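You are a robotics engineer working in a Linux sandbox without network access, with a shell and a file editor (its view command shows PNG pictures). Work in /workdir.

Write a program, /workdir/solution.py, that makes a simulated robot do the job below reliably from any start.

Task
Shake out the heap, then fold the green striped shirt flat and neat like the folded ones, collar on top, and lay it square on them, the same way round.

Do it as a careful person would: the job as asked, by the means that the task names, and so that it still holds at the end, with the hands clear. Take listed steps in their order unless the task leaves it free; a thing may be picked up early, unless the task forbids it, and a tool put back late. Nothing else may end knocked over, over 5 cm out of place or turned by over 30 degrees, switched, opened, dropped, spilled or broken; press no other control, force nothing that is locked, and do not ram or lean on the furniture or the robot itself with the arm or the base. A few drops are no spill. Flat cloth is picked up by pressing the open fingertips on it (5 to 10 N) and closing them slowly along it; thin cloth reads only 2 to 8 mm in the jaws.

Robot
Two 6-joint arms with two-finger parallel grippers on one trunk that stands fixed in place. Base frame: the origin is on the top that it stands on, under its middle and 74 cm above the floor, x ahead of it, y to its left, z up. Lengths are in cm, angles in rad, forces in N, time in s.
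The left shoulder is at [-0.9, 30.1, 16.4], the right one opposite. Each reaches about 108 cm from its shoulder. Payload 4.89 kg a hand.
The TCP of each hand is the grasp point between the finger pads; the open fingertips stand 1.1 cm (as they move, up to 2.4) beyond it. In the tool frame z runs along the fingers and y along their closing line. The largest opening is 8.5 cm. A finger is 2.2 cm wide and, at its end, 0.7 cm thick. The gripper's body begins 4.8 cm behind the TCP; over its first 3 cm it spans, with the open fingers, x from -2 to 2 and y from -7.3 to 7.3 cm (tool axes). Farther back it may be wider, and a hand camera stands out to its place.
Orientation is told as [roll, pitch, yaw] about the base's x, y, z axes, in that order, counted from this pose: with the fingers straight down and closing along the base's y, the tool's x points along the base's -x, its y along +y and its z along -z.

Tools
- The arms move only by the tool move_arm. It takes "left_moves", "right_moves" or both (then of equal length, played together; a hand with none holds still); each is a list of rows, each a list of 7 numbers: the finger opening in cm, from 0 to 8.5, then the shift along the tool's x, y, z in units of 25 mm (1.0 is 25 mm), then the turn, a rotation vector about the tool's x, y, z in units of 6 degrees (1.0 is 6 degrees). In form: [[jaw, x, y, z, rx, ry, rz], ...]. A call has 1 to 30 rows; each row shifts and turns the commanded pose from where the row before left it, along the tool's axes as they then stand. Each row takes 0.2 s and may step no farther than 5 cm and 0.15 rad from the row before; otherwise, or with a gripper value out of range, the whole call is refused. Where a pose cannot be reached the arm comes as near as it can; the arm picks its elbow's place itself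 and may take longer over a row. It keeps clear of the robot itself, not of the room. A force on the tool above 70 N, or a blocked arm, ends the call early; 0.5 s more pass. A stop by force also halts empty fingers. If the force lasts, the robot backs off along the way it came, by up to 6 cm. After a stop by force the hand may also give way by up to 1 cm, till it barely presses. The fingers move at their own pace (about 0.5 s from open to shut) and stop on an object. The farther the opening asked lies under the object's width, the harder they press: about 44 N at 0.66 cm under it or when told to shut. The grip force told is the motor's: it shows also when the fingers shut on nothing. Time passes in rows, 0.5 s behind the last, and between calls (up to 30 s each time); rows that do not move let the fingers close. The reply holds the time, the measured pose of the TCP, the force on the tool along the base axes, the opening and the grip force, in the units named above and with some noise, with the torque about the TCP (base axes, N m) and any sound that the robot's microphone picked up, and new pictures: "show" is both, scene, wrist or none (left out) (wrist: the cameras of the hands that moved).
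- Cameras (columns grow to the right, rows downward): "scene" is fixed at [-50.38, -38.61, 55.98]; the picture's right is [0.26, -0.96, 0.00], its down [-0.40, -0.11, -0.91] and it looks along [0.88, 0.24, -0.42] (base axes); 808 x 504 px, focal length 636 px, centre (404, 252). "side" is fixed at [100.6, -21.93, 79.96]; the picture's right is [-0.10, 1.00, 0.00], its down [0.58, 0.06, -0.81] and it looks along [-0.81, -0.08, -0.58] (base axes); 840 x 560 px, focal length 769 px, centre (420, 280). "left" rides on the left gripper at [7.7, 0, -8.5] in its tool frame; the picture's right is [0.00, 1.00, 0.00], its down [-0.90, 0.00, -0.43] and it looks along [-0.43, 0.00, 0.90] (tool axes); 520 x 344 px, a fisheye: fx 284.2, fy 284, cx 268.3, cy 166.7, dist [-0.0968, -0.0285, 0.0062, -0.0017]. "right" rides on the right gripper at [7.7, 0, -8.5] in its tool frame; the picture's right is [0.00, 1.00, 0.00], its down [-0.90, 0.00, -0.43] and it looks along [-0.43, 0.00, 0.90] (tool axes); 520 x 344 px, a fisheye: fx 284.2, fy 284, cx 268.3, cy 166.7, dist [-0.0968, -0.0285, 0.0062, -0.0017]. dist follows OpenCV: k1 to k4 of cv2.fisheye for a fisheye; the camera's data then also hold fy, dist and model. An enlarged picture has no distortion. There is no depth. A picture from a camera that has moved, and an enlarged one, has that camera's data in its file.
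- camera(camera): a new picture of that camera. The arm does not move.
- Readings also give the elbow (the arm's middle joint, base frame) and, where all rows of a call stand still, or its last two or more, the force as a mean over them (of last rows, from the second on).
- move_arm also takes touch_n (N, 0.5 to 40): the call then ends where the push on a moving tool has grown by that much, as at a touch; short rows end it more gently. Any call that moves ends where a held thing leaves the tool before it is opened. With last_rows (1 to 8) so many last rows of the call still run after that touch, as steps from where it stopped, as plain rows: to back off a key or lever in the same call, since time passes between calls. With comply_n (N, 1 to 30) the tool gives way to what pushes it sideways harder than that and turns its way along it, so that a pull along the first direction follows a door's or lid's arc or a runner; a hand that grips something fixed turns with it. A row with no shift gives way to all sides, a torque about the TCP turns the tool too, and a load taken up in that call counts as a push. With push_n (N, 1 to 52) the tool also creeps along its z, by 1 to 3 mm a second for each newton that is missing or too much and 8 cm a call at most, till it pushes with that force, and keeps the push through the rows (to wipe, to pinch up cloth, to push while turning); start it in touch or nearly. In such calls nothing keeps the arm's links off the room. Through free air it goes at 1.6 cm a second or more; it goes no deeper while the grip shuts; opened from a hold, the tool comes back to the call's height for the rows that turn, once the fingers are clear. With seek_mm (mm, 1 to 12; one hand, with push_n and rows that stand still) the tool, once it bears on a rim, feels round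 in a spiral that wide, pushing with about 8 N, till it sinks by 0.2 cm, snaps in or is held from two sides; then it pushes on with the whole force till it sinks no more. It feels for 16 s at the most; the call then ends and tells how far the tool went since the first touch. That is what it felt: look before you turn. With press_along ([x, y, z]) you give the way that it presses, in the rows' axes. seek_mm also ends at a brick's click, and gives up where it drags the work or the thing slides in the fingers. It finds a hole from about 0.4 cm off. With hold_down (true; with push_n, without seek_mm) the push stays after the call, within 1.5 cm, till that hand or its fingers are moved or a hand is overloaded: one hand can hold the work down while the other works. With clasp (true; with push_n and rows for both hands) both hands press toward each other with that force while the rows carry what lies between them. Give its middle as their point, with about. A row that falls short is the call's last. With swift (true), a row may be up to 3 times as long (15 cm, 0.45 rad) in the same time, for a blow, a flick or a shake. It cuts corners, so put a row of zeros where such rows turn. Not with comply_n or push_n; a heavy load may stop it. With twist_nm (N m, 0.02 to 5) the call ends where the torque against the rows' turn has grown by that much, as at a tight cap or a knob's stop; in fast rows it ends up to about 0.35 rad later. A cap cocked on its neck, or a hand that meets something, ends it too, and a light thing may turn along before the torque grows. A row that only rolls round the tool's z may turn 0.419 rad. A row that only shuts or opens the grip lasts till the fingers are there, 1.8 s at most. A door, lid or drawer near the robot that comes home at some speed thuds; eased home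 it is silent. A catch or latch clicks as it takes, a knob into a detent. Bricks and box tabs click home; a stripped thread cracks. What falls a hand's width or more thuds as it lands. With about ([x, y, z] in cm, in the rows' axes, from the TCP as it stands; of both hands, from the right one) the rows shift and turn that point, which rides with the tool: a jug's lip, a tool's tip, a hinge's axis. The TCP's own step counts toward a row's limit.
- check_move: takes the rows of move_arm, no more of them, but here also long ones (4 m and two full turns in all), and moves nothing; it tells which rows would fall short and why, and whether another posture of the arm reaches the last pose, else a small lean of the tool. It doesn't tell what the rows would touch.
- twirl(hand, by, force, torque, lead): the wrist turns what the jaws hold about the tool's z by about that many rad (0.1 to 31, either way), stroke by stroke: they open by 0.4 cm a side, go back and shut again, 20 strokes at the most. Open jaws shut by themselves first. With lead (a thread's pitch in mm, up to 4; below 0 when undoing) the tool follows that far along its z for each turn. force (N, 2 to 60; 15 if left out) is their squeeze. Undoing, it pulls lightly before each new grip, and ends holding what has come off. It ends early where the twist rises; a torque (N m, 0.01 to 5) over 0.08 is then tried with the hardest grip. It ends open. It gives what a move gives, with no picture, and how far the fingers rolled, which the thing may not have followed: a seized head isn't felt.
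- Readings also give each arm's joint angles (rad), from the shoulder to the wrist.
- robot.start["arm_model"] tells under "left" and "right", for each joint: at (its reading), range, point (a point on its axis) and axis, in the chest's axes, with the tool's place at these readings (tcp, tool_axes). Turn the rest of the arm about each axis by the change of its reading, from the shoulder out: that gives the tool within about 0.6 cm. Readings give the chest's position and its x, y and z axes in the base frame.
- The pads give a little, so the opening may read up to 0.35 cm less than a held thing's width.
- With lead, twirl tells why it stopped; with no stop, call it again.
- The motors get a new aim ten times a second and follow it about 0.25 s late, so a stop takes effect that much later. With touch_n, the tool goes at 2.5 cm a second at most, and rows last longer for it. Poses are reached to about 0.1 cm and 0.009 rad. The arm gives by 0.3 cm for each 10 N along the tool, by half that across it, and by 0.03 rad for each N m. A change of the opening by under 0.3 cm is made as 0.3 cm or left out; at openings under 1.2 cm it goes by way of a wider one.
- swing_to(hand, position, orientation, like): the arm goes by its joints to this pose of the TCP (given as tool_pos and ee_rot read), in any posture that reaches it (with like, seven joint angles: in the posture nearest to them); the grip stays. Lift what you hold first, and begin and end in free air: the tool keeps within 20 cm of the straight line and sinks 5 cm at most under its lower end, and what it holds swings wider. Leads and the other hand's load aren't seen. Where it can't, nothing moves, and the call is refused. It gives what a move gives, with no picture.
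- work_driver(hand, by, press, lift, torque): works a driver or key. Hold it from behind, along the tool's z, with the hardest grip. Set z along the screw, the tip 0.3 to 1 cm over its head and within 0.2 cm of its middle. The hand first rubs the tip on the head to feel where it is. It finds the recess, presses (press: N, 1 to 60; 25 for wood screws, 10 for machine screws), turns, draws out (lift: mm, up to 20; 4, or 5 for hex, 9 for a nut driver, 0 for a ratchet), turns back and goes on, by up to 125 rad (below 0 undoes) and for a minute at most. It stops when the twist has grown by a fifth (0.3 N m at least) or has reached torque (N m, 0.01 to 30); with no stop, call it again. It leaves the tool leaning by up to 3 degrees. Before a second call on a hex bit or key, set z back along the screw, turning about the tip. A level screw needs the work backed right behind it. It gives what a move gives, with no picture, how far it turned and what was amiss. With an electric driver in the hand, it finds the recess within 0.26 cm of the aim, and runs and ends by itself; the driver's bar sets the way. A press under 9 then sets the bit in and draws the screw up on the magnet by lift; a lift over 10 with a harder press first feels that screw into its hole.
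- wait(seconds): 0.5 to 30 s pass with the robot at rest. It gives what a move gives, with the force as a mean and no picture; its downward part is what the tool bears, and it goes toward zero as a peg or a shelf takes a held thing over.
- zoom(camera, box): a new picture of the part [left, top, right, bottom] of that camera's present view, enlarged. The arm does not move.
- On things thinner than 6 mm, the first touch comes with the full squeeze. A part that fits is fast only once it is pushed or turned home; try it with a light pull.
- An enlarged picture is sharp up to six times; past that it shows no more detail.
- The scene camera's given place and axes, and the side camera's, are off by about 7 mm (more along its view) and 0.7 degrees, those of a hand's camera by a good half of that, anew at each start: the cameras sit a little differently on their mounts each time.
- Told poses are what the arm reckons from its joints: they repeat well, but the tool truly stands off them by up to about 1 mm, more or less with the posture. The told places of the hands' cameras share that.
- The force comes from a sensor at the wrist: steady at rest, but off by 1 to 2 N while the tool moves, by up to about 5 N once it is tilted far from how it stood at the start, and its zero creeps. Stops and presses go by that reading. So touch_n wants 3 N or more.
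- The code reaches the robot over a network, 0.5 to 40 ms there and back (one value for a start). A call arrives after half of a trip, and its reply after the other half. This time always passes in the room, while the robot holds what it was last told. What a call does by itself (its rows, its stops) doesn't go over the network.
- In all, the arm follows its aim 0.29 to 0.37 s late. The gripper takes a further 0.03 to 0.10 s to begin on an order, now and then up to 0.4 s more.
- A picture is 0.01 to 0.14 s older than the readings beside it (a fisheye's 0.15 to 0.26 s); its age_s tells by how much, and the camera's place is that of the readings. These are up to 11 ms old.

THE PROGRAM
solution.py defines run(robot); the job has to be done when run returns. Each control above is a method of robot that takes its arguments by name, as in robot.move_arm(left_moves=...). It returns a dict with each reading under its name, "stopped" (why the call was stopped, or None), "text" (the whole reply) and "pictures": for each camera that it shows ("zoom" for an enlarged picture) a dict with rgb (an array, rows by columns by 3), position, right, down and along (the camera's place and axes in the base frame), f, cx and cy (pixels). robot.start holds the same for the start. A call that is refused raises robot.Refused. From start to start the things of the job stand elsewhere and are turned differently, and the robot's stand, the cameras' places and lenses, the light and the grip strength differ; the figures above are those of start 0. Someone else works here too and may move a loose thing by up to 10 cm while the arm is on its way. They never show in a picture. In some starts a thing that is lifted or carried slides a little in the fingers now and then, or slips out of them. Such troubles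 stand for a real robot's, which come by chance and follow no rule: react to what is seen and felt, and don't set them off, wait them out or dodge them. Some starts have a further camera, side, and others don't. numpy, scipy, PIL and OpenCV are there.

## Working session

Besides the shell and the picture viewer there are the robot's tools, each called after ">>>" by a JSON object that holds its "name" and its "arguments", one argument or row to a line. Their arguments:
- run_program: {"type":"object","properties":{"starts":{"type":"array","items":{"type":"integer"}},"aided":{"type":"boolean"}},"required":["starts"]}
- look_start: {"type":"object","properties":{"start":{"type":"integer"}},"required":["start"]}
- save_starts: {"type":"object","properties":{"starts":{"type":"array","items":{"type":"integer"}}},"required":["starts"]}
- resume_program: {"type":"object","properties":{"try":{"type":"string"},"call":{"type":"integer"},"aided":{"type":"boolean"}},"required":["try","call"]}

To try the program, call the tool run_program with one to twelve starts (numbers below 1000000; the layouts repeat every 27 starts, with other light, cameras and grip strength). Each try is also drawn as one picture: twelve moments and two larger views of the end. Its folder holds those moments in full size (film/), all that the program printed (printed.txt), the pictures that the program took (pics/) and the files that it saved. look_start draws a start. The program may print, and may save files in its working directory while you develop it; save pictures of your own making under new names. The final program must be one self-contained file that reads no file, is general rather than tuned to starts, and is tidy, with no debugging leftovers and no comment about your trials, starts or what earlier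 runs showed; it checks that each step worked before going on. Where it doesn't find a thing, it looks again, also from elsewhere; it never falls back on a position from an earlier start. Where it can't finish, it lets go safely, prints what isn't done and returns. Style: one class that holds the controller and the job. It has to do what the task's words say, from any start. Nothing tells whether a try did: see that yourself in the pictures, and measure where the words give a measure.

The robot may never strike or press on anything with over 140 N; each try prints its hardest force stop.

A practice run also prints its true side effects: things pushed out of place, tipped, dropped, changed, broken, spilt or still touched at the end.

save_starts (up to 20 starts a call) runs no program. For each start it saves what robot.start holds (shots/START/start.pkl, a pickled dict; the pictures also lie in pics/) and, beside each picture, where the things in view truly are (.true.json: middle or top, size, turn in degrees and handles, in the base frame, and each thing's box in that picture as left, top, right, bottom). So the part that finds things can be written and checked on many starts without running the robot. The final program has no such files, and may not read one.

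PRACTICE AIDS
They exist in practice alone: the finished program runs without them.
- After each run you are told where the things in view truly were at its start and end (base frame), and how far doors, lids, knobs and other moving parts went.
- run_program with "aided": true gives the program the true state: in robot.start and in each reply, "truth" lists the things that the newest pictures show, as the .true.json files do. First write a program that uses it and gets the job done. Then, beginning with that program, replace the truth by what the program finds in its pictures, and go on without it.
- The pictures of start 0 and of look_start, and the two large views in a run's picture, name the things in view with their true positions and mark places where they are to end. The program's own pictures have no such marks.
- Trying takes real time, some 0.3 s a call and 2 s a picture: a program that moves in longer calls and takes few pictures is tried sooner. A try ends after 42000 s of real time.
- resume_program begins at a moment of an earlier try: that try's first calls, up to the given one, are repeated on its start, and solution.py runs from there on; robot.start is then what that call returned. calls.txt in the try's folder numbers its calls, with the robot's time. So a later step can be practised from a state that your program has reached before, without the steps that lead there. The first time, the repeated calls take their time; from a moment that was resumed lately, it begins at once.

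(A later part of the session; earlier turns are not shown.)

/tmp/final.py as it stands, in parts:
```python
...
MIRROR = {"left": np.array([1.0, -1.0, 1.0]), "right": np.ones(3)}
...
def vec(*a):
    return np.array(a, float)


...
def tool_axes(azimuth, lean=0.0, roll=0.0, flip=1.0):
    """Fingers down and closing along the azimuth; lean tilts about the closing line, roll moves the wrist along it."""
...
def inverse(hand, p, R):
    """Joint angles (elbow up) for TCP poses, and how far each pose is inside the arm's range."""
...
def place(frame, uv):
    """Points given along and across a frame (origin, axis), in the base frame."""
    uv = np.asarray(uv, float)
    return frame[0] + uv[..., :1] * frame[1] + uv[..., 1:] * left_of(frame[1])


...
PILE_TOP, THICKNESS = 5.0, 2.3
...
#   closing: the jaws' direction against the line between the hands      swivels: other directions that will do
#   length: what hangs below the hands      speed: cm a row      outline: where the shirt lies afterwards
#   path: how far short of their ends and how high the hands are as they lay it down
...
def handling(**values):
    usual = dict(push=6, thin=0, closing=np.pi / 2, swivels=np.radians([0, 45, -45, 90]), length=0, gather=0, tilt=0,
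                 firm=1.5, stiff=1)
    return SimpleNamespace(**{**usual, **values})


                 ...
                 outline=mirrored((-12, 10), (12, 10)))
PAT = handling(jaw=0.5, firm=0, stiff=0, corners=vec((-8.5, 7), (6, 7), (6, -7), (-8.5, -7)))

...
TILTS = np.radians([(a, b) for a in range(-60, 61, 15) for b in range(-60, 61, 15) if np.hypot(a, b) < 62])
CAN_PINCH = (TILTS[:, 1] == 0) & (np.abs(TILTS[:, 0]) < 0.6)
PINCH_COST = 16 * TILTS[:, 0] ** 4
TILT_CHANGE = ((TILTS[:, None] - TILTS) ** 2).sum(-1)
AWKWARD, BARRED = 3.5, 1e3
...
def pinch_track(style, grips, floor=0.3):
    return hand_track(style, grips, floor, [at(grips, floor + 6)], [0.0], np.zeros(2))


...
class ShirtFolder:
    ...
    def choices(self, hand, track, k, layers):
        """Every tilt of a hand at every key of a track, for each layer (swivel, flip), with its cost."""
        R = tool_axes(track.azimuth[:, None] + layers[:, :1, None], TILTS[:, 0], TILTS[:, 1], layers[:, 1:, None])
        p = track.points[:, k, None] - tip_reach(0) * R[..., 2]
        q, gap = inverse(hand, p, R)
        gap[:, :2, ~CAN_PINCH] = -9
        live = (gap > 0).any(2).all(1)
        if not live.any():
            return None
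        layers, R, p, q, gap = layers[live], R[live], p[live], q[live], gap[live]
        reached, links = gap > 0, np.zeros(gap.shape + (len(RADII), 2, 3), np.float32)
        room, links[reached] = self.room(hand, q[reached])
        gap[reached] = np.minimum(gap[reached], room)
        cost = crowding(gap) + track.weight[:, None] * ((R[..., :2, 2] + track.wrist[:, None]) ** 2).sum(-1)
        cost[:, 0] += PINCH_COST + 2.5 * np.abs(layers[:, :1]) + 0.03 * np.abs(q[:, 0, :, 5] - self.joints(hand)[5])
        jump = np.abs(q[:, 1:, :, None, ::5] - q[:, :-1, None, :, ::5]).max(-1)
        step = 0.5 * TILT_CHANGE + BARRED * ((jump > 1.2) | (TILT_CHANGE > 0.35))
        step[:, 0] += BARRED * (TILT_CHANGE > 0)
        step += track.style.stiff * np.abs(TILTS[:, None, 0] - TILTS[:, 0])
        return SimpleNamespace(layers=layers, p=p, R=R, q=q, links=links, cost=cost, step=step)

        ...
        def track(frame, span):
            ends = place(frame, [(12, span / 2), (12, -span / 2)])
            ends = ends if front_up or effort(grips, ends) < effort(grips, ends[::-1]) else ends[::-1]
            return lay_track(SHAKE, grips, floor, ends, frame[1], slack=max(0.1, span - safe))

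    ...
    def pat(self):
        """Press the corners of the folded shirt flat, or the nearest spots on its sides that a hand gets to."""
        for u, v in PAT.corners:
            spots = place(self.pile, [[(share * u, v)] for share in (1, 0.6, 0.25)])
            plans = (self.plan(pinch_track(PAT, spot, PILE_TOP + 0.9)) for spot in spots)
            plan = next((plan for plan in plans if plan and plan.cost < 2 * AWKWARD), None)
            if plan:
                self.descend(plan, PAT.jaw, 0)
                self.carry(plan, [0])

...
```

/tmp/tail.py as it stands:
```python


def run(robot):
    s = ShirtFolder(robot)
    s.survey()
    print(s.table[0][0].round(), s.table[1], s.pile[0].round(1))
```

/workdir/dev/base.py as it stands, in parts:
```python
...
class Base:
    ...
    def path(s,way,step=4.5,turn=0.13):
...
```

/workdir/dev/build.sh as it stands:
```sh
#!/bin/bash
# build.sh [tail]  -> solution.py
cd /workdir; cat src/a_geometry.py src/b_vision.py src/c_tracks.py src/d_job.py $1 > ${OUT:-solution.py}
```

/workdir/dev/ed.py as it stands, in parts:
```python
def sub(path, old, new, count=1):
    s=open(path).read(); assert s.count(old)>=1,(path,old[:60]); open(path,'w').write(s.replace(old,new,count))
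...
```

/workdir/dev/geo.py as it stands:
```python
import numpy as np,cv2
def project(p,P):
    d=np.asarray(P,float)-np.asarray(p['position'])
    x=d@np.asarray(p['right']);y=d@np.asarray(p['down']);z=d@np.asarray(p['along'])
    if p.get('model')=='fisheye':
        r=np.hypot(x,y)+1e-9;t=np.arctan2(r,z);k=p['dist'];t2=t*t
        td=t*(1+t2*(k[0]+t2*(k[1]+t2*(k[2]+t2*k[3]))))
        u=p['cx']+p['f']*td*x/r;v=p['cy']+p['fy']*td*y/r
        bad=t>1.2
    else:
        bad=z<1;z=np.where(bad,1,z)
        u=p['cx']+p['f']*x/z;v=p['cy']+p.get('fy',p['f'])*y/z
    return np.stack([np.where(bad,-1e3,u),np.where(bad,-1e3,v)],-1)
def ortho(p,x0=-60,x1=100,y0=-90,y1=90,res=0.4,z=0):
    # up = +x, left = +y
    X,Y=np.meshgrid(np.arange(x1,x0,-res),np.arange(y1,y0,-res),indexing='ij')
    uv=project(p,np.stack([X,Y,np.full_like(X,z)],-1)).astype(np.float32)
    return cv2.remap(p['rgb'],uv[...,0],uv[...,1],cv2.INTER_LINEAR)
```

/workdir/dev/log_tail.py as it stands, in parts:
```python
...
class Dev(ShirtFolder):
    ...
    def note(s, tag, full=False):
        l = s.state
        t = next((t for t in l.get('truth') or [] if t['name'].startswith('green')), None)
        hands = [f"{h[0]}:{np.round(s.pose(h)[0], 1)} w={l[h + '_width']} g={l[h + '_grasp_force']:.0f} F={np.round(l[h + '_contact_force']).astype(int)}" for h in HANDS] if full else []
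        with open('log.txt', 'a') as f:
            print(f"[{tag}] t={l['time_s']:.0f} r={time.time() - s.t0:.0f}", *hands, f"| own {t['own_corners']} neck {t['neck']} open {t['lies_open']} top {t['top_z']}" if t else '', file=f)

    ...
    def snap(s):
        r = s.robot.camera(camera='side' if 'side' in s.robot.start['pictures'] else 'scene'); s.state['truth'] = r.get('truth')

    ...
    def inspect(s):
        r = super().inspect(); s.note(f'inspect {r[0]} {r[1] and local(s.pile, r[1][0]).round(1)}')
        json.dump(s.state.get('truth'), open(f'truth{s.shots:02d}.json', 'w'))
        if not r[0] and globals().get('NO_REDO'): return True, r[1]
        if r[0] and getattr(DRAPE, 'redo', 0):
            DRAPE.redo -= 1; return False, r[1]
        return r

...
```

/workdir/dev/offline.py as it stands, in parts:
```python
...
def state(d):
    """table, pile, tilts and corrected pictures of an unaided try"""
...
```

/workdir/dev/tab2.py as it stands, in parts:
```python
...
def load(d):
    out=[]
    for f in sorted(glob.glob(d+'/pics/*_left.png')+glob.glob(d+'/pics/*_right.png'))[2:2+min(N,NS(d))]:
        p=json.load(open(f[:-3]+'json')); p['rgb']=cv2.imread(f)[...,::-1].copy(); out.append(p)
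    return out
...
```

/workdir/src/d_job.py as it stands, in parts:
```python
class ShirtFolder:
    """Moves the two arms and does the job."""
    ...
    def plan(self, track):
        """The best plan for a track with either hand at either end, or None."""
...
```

```bash
cd /workdir; cp -r src src_048; cp solution.py dev/solution_048.py; cat dev/final.py; python dev/final.py 048 "229:22.0,-19.0,-95 230:17.3,14.3,117 231:25.0,5.3,130 232:21.6,8.5,135 233:24.3,-19.7,-111 234:-10.4,24.0,156 235:22.4,17.8,66 236:-9.3,23.5,157 237:22.2,17.6,66 238:17.9,16.9,142 239:29.5,23.5,93 240:22.4,20.6,108" /tmp/f.jpg
```

```text
import sys,glob,json; sys.path.insert(0,'/workdir/dev')
from geo import *
# final.py RUN "n:x,y,yaw n:x,y,yaw" out: last wrist picture rectified (red: pile, blue: +2.5 cm) over a crop of the last film moment
S=400; cols=[]
for item in sys.argv[2].split():
    n,t=item.split(':'); *c,y=map(float,t.split(','))
    d=f'/workdir/runs/{sys.argv[1]}_start{n}'; f=sorted(glob.glob(d+'/pics/*_left.png')+glob.glob(d+'/pics/*_right.png'))[-1]
    p=json.load(open(f[:-3]+'json')); p['rgb']=cv2.imread(f); c=np.array(c); y=np.radians(y+90); a=np.array([np.cos(y),np.sin(y)]); b=np.array([-a[1],a[0]])
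    g=np.linspace(17,-17,S); XY=c+g[:,None,None]*a+g[None,:,None]*b
    uv=project(p,np.concatenate([XY,np.full((S,S,1),7.0)],-1)).astype(np.float32); top=cv2.remap(p['rgb'],uv[...,0],uv[...,1],cv2.INTER_CUBIC)
    for m,col in((0,(0,0,255)),(2.5,(255,0,0))): cv2.rectangle(top,(int((17-9.45-m)*S/34),int((17-11.45-m)*S/34)),(int((17+9.45+m)*S/34),int((17+11.45+m)*S/34)),col,1)
    cv2.putText(top,n,(4,16),0,.6,(0,255,255),1)
    im=cv2.imread(sorted(glob.glob(d+'/film/*.png'))[-1]); q=json.load(open(d+'/pics/000_scene.json')); P=np.r_[c,5]; u,v=project(q,P); s=im.shape[1]/808; u,v=u*s,v*s
    k=s*q['f']*19/np.linalg.norm(np.array(q['position'])-P); h=S/2
    side=cv2.warpAffine(im,np.array([[h/k,0,h-u*h/k],[0,h/k,h*.6-v*h/k]]),(S,int(S*.6)),flags=cv2.INTER_CUBIC)
    cols.append(np.vstack([top,side]))
while len(cols)%4: cols.append(0*cols[0])
cv2.imwrite(sys.argv[3],np.vstack([np.hstack(cols[i:i+4]) for i in range(0,len(cols),4)]),[1,88])
```

View /tmp/f.jpg

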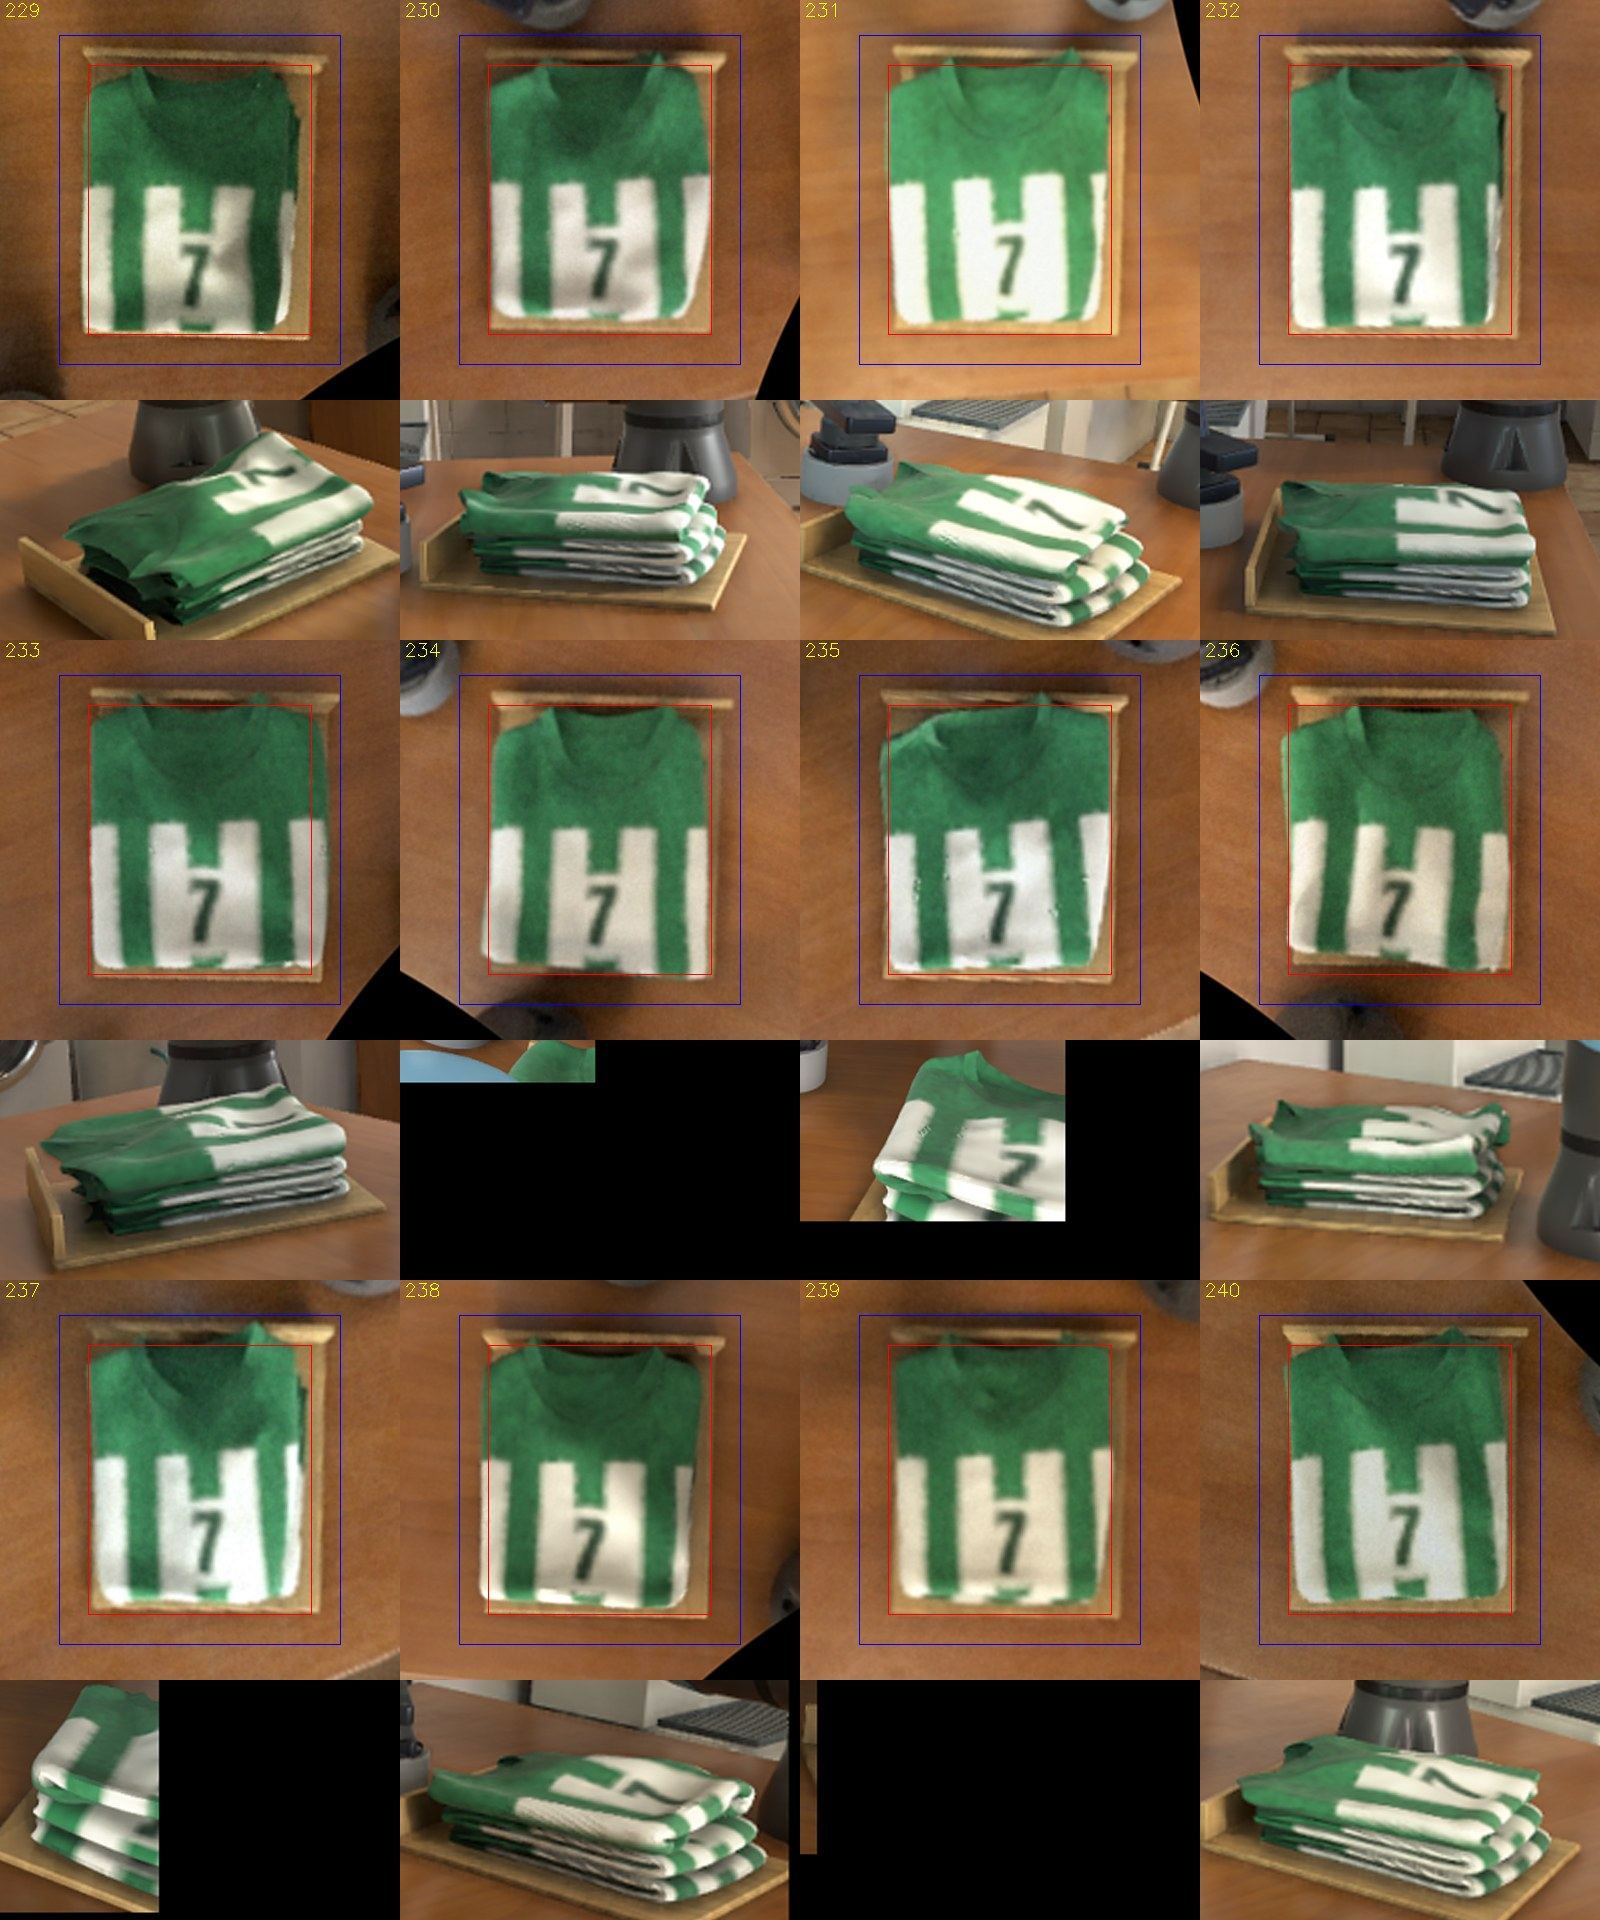

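```bash
cd /workdir; ls runs/048_start229 runs/048_start229/film; tail -32 runs/048_start229/calls.txt | cut -c1-200; python - <<'EOF'
import cv2
im=cv2.imread('/workdir/runs/048_start229/film.png'); print(im.shape)
EOF
```

```text
runs/048_start229:
calls.txt
film
film.png
pics
printed.txt
solution.py

runs/048_start229/film:
00_0s.png
01_17s.png
02_41s.png
03_56s.png
04_71s.png
05_102s.png
06_117s.png
07_143s.png
08_161s.png
09_184s.png
10_225s.png
11_246s.png
53 151.4 s move_arm
54 155.0 s move_arm
55 156.8 s move_arm
56 161.1 s move_arm
57 161.1 s camera
58 164.1 s move_arm
59 164.1 s camera
60 172.7 s move_arm
61 175.7 s move_arm
62 180.2 s move_arm
63 181.6 s move_arm
64 183.6 s move_arm
65 190.2 s move_arm
66 191.7 s move_arm
67 198.3 s move_arm
68 204.9 s move_arm
69 206.5 s move_arm
70 208.4 s move_arm
71 211.7 s move_arm
72 216.2 s move_arm
73 217.4 s move_arm
74 220.1 s move_arm
75 224.7 s move_arm
76 225.9 s move_arm
77 227.5 s move_arm
78 232.1 s move_arm
79 233.3 s move_arm
80 235.4 s move_arm
81 240.0 s move_arm
82 241.2 s move_arm
83 245.7 s move_arm
84 245.7 s camera
(1000, 1280, 3)
```

View /workdir/runs/048_start229/film.png

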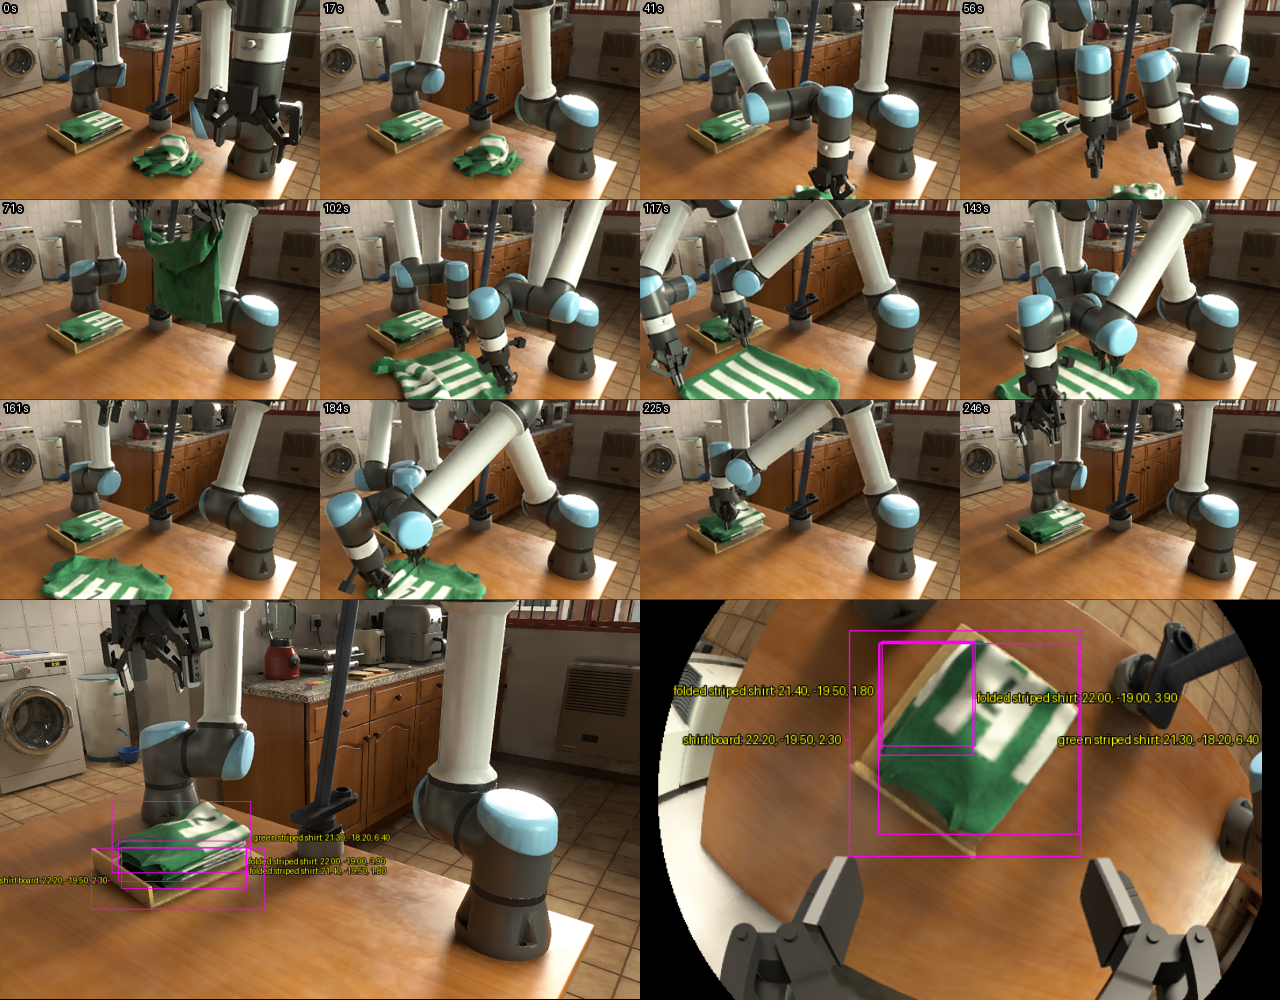

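```bash
cd /workdir; for f in $(grep -l patting runs/*/log.txt | tail -24); do echo "$(dirname $f | cut -d/ -f2): $(grep -E 'patting|inspect|\[free' $f | tail -6 | sed -E 's/\] t=.*top / → /; s/ cost [0-9.]+//; s/\[patting //' | tr '\n' ';' | cut -c1-200)"; done
```

```text
024_start28: [inspect True [ 0.6 -0.1] → 8.3;[free → 6.0;[free → 4.0;[free → 4.1;[free → 5.2;[free → 3.1;
037_start200: [free → 9.8;[-8.  7.] → 9.8;[6. 7.] → 9.8;[ 6. -7.] → 9.7;[-8. -7.] → 8.7;[inspect True [ 1.3 -0.2] → 8.9;
```

```bash
cd /workdir; cat > dev/height.py <<'EOF'
import sys,glob,json; sys.path.insert(0,'/workdir/dev')
from geo import *
# height.py RUN "n:x,y,yaw ..." out : scene crops with rulers (z = 5..11) at the four corners
S=460; cols=[]
for item in sys.argv[2].split():
    n,t=item.split(':'); *c,y=map(float,t.split(',')); r,n=n.split('/') if '/' in n else (sys.argv[1],n)
    d=f'/workdir/runs/{r}_start{n}'; c=np.array(c); y=np.radians(y+90); a=np.array([np.cos(y),np.sin(y)]); b=np.array([-a[1],a[0]])
    im=cv2.imread(sorted(glob.glob(d+'/film/*.png'))[-1]); q=json.load(open(d+'/pics/000_scene.json')); P=np.r_[c,6]; s=im.shape[1]/808; u,v=project(q,P)*s
    k=s*q['f']*16/np.linalg.norm(np.array(q['position'])-P); h=S/2; M=np.array([[h/k,0,h-u*h/k],[0,h/k,h*.7-v*h/k]])
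    side=cv2.warpAffine(im,M,(S,int(S*.65)),flags=cv2.INTER_CUBIC)
    for uv in ((-10.5,8),(-10.5,-8)):
        for z in range(5,12):
            w=M@np.r_[project(q,np.r_[c+uv[0]*a+uv[1]*b,z])*s,1]; cv2.circle(side,tuple(w.astype(int)),2,(0,0,255) if z in(5,10) else (0,255,255),-1)
    cv2.putText(side,n,(4,16),0,.6,(0,255,255),1); cols.append(side)
while len(cols)%3: cols.append(0*cols[0])
cv2.imwrite(sys.argv[3],np.vstack([np.hstack(cols[i:i+3]) for i in range(0,len(cols),3)]),[1,88])
EOF
python dev/height.py 048 "229:22.0,-19.0,-95 230:17.3,14.3,117 231:25.0,5.3,130 233:24.3,-19.7,-111 238:17.9,16.9,142 240:22.4,20.6,108" /tmp/f.jpg
```

```text
(no output)
```

View /tmp/f.jpg

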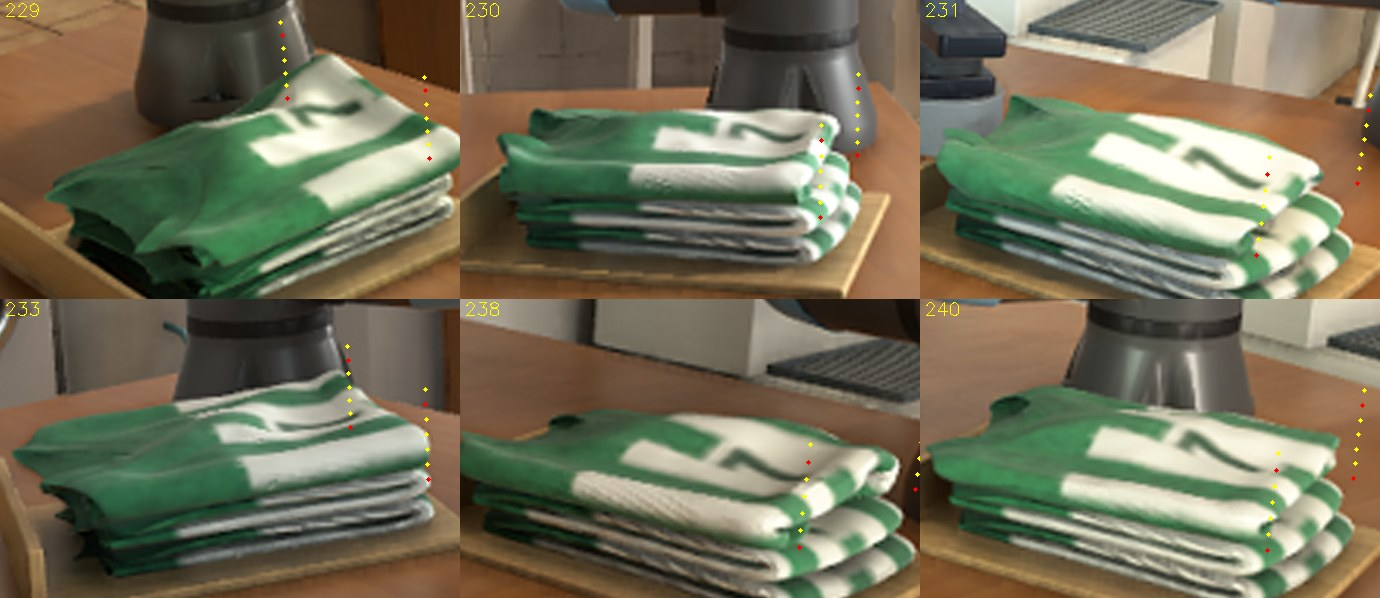

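```bash
cd /workdir; cat > dev/patreach.py <<'EOF'
import sys,pickle,json; sys.path.insert(0,'/workdir/dev')
from offline import *
from types import SimpleNamespace
LAY=json.load(open('/workdir/dev/layouts.json'))
def folder(n):
    L=LAY[str(n)]; s=S.ShirtFolder(SimpleNamespace(start=pickle.load(open(f'/workdir/shots/{n}/start.pkl','rb'))))
    s.table=tuple(map(np.array,L['table'][:2])); s.pile=tuple(map(np.array,L['seen_pile']))
    for h in S.HANDS: s.state[f'{h}_joint angles']=np.insert(S.inverse(h,S.vec(40,-22,52)*S.MIRROR[h],S.tool_axes(np.pi/2,.44))[0],2,0)
    return s
if __name__=='__main__':
  for n in range(27):
    s=folder(n); out=[]
    for u,v in S.PAT.corners:
        r=[]
        for lim in (.6,.8,1.1):
            S.CAN_PINCH=(S.TILTS[:,1]==0)&(np.abs(S.TILTS[:,0])<lim)
            p=s.plan(S.pinch_track(S.PAT,S.place(s.pile,[(u,v)]),S.PILE_TOP+.9)); r.append('-' if not p else f'{p.cost:.0f}{list(p.ways)[0][0]}')
            if p: break
        out.append(f"{S.place(s.pile,(u,v)).round().astype(int)} {'/'.join(r)}".ljust(20))
    if '-/' in ''.join(out) or any(len(o.split()[-1])>2 for o in out): print(n,*out)
EOF
python dev/patreach.py
```

```text
1 [25 21] 0r           [14 11] 0r           [ 5 22] 4l           [16 31] -/10l       
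2 [ 15 -11] 0l         [ 29 -13] 0l         [ 27 -27] 0l         [ 13 -25] -/10r     
3 [24 23] 0r           [18 10] 0l           [ 5 16] 2l           [12 29] -/10l       
4 [29 24] 0r           [22 11] 0l           [10 18] 2l           [17 31] -/10l       
5 [29 15] 0r           [15 12] 0r           [12 25] -/10l        [26 29] 0r          
8 [24 21] 0r           [16  9] 0l           [ 5 17] 3l           [13 29] -/10l       
9 [24 20] 0r           [13 10] 0r           [ 4 21] 4l           [15 30] -/10l       
12 [27 12] 0l           [13 12] 0r           [13 26] -/10l        [27 26] 0r          
13 [ 15 -11] 0l         [ 29 -13] 0r         [ 28 -27] 0l         [ 13 -25] -/10r     
18 [-1 28] -/10l        [-6 15] 0l           [-20  20] 0l         [-15  33] 4l        
20 [ 1 28] -/10l        [-4 14] 0l           [-17  19] 0l         [-12  33] 4l        
24 [33 17] 0l           [19 12] 0r           [15 25] -/10l        [28 30] 0r          
```

```bash
cd /workdir; cat > /tmp/e.py <<'EOF'
exec(open('dev/ed.py').read())
sub(C,"#   length: what hangs below","#   lean: how far the hands may lean as they come down on the cloth\n#   length: what hangs below")
sub(C,"                 firm=1.5, stiff=1)","                 firm=1.5, stiff=1, lean=0.6)")
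sub(C,"PAT = handling(jaw=0.5, firm=0, stiff=0, corners","PAT = handling(jaw=0.5, firm=0, stiff=0, lean=0.8, corners")
sub(C,"CAN_PINCH = (TILTS[:, 1] == 0) & (np.abs(TILTS[:, 0]) < 0.6)\n","")
sub(D,"gap[:, :2, ~CAN_PINCH] = -9","gap[:, :2, (np.abs(TILTS) > (track.style.lean, 0)).any(1)] = -9")
sub(D,'''            plans = (self.plan(pinch_track(PAT, spot, PILE_TOP + 0.9)) for spot in spots)
            plan = next((plan for plan in plans if plan and plan.cost < 2 * AWKWARD), None)
''','''            plan = next(filter(None, (self.plan(pinch_track(PAT, spot, PILE_TOP + 0.9)) for spot in spots)), None)
''')
EOF
python /tmp/e.py; OUT=/tmp/final.py bash dev/build.sh; awk 'length>120' /tmp/final.py
cat > dev/patres.sh <<'EOF'
cd /workdir; ST=$(python dev/offline.py runs/$1 2>/dev/null | grep STATE=); echo "$ST"
cat dev/v11.py dev/log_tail.py > /tmp/tail.py; cat >> /tmp/tail.py <<EOT


$ST
def run(robot):
    s = Dev(robot); s.table = tuple(map(np.array, STATE['table'])); s.pile = tuple(map(np.array, STATE['pile']))
    s.snap(); s.note('free'); s.pat(); s.snap(); s.note('patted'); s.drapes = 1; s.inspect()
EOT
bash dev/build.sh /tmp/tail.py
EOF
bash dev/patres.sh 048_start229; for n in 234 240 236; do echo $n; tail -24 runs/048_start$n/calls.txt | awk '{printf "%s:%.1f ", $1, $2-p; p=$2}'; echo; done
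```

```text
STATE= {'table': [[34.0, -5.5], [-0.0, -1.0]], 'pile': [[21.909, -18.631], [0.996, -0.084]], 'frame': [[41.139, 11.152], [-0.968, -0.249]]}
234
47:136.0 48:4.5 49:1.5 50:2.1 51:6.7 52:2.1 53:6.7 54:6.7 55:2.1 56:1.8 57:4.7 58:4.5 59:1.2 60:2.3 61:4.6 62:1.2 63:2.3 64:4.6 65:1.3 66:2.3 67:4.5 68:1.3 69:2.1 70:0.0 
240
54:178.5 55:1.5 56:1.4 57:2.0 58:7.0 59:1.8 60:6.7 61:6.7 62:1.8 63:1.8 64:4.2 65:4.6 66:1.3 67:2.3 68:4.6 69:1.2 70:1.7 71:4.7 72:1.2 73:2.1 74:4.6 75:1.2 76:3.9 77:0.0 
236
60:186.9 61:4.7 62:1.5 63:2.1 64:6.7 65:1.7 66:6.7 67:6.7 68:2.1 69:2.0 70:4.2 71:4.5 72:1.3 73:2.3 74:4.6 75:1.3 76:2.3 77:4.6 78:1.3 79:2.4 80:4.5 81:1.3 82:2.2 83:0.0 
```

>>> {"name": "resume_program", "arguments": {
  "try": "048_start229",
  "call": 70,
  "aided": true
}}

```text
start 229: the program ran to its end; ended at 252 s after 23 calls; force stops 0; side effects: none; picture: runs/049_start229/film.png
truly, at the start (base frame, cm): green striped shirt middle [20.8, 19.4, 3.2], its own corners (two of the hem, then the upper outer ends) [[12.9, 17.9, 0.1], [20.1, 19.6, 0.1], [27.0, 10.2, 0.1], [14.3, 26.3, 0.1]], the middle of its top edge [29.4, 18.2, 0.5], 20% lying open; folded striped shirt middle [22.0, -19.0, 3.9], turned -95.0 degrees
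truly, at the end (base frame, cm): green striped shirt middle [21.3, -18.2, 6.4], its own corners (two of the hem, then the upper outer ends) [[30.9, -17.9, 5.4], [30.6, -18.7, 5.1], [23.7, -19.2, 5.1], [21.9, -20.9, 7.8]], the middle of its top edge [32.2, -20.4, 5.6], 25% lying open; folded striped shirt middle [22.0, -19.0, 3.9], turned -95.0 degrees
```

```bash
cd /workdir; sed -E 's/\| own .* open/ open/' runs/049_start229/log.txt | cut -c1-230; python dev/height.py 048 "229:22.0,-19.0,-95 049/229:22.0,-19.0,-95" /tmp/f.jpg; ls runs/049_start229/pics
```

```text
[free] t=208 r=1381  open 0.25 top 10.0
[touch] t=216 r=1406 l:[ 14.  -11.    8.3] w=0.56 g=0 F=[0 1 2] r:[41.9 -7.2 43.3] w=2.48 g=0 F=[0 0 0]  open 0.25 top 10.0
[patting [-8.  7.] cost 0.0] t=216 r=1407 l:[ 14.  -11.    8.3] w=0.56 g=0 F=[0 1 2] r:[41.9 -7.2 43.3] w=2.48 g=0 F=[0 0 0]  open 0.25 top 10.0
[touch] t=225 r=1432 l:[ 28.4 -12.1   8.3] w=0.56 g=0 F=[0 1 2] r:[ 54.2 -28.6  43.2] w=2.48 g=0 F=[0 0 0]  open 0.25 top 10.1
[patting [6. 7.] cost 0.0] t=225 r=1433 l:[ 28.4 -12.1   8.3] w=0.56 g=0 F=[0 1 2] r:[ 54.2 -28.6  43.2] w=2.48 g=0 F=[0 0 0]  open 0.25 top 10.1
[touch] t=232 r=1459 l:[ 27.3 -26.1   8.3] w=0.56 g=0 F=[0 1 2] r:[ 54.2 -28.6  43.3] w=2.48 g=0 F=[0 0 0]  open 0.25 top 10.0
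[patting [ 6. -7.] cost 0.0] t=232 r=1459 l:[ 27.3 -26.1   8.3] w=0.56 g=0 F=[0 1 2] r:[ 54.2 -28.6  43.3] w=2.48 g=0 F=[0 0 0]  open 0.25 top 10.0
[touch] t=243 r=1502 l:[54.3 28.5 43.3] w=0.56 g=0 F=[0 0 0] r:[ 14.1 -23.7   8.4] w=0.41 g=0 F=[0 0 1]  open 0.26 top 8.8
[patting [-8. -7.] cost 9.6] t=243 r=1503 l:[54.3 28.5 43.3] w=0.56 g=0 F=[0 0 0] r:[ 14.1 -23.7   8.4] w=0.41 g=0 F=[0 0 1]  open 0.26 top 8.8
[patted] t=244 r=1520  open 0.25 top 8.9
[tilt right [ 0.9 -7.3]] t=252 r=1533  open 0.25 top 8.9
[look survey] t=252 r=1533  open 0.25 top 8.9
[inspect True [ 0.5 -0.4]] t=252 r=1533  open 0.25 top 8.9
094_scene.json
094_scene.png
097_scene.json
097_scene.png
101_scene.json
101_scene.png
105_scene.json
105_scene.png
109_scene.json
109_scene.png
111_scene.json
111_scene.png
113_right.json
113_right.png
115_right.json
115_right.png
116_zoom.json
116_zoom.pngTraceback (most recent call last):
  File "/workdir/dev/height.py", line 8, in <module>
    im=cv2.imread(sorted(glob.glob(d+'/film/*.png'))[-1]); q=json.load(open(d+'/pics/000_scene.json')); P=np.r_[c,6]; s=im.shape[1]/808; u,v=project(q,P)*s
                                                                       ~~~~^^^^^^^^^^^^^^^^^^^^^^^^^^
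FileNotFoundError: [Errno 2] No such file or directory: '/workdir/runs/049_start229/pics/000_scene.json'
```

View /tmp/f.jpg

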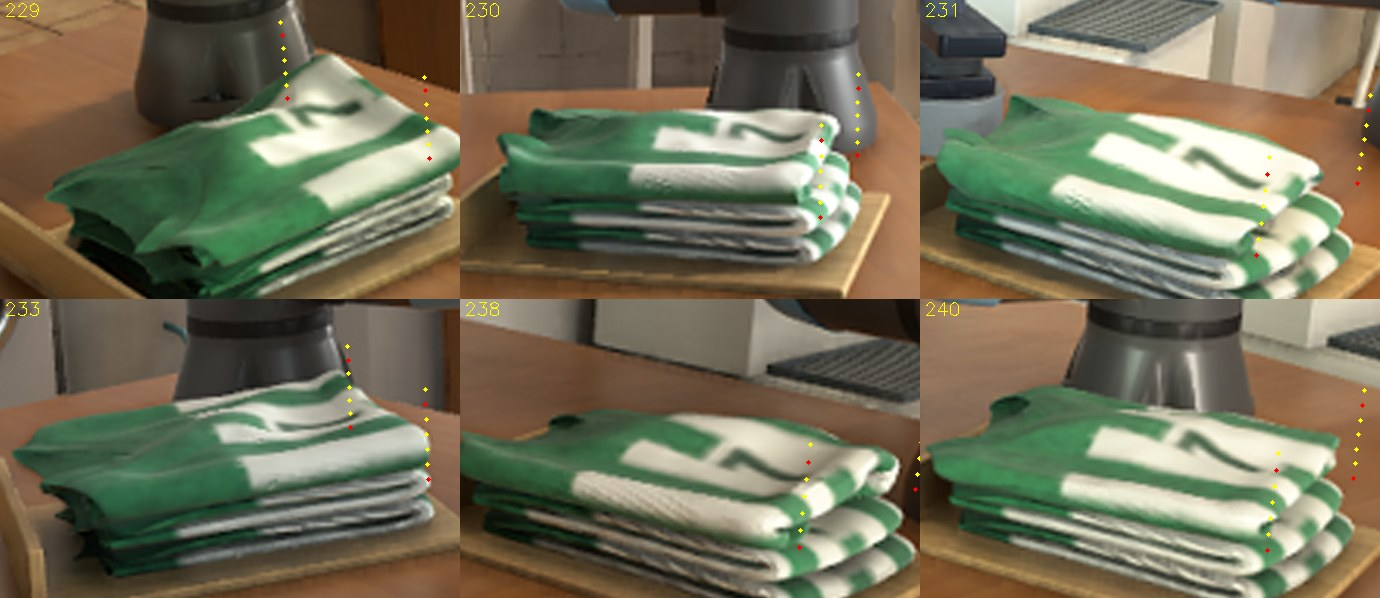

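```bash
cd /workdir; sed -i "s#q=json.load(open(d+'/pics/000_scene.json'))#q=json.load(open(sorted(glob.glob(d+'/pics/*_scene.json'))[0]))#" dev/height.py; python dev/height.py 048 "229:22.0,-19.0,-95 049/229:22.0,-19.0,-95" /tmp/f.jpg; python - <<'EOF'
import cv2,numpy as np
a=cv2.imread('/tmp/f.jpg'); z=cv2.imread('/workdir/runs/049_start229/pics/116_zoom.png'); h,w=z.shape[:2]; z=z[int(.1*h):int(.75*h),:]; z=cv2.resize(z,(460,a.shape[0])); a[:,920:]=z; cv2.imwrite('/tmp/f.jpg',a)
EOF
```

```text
(no output)
```

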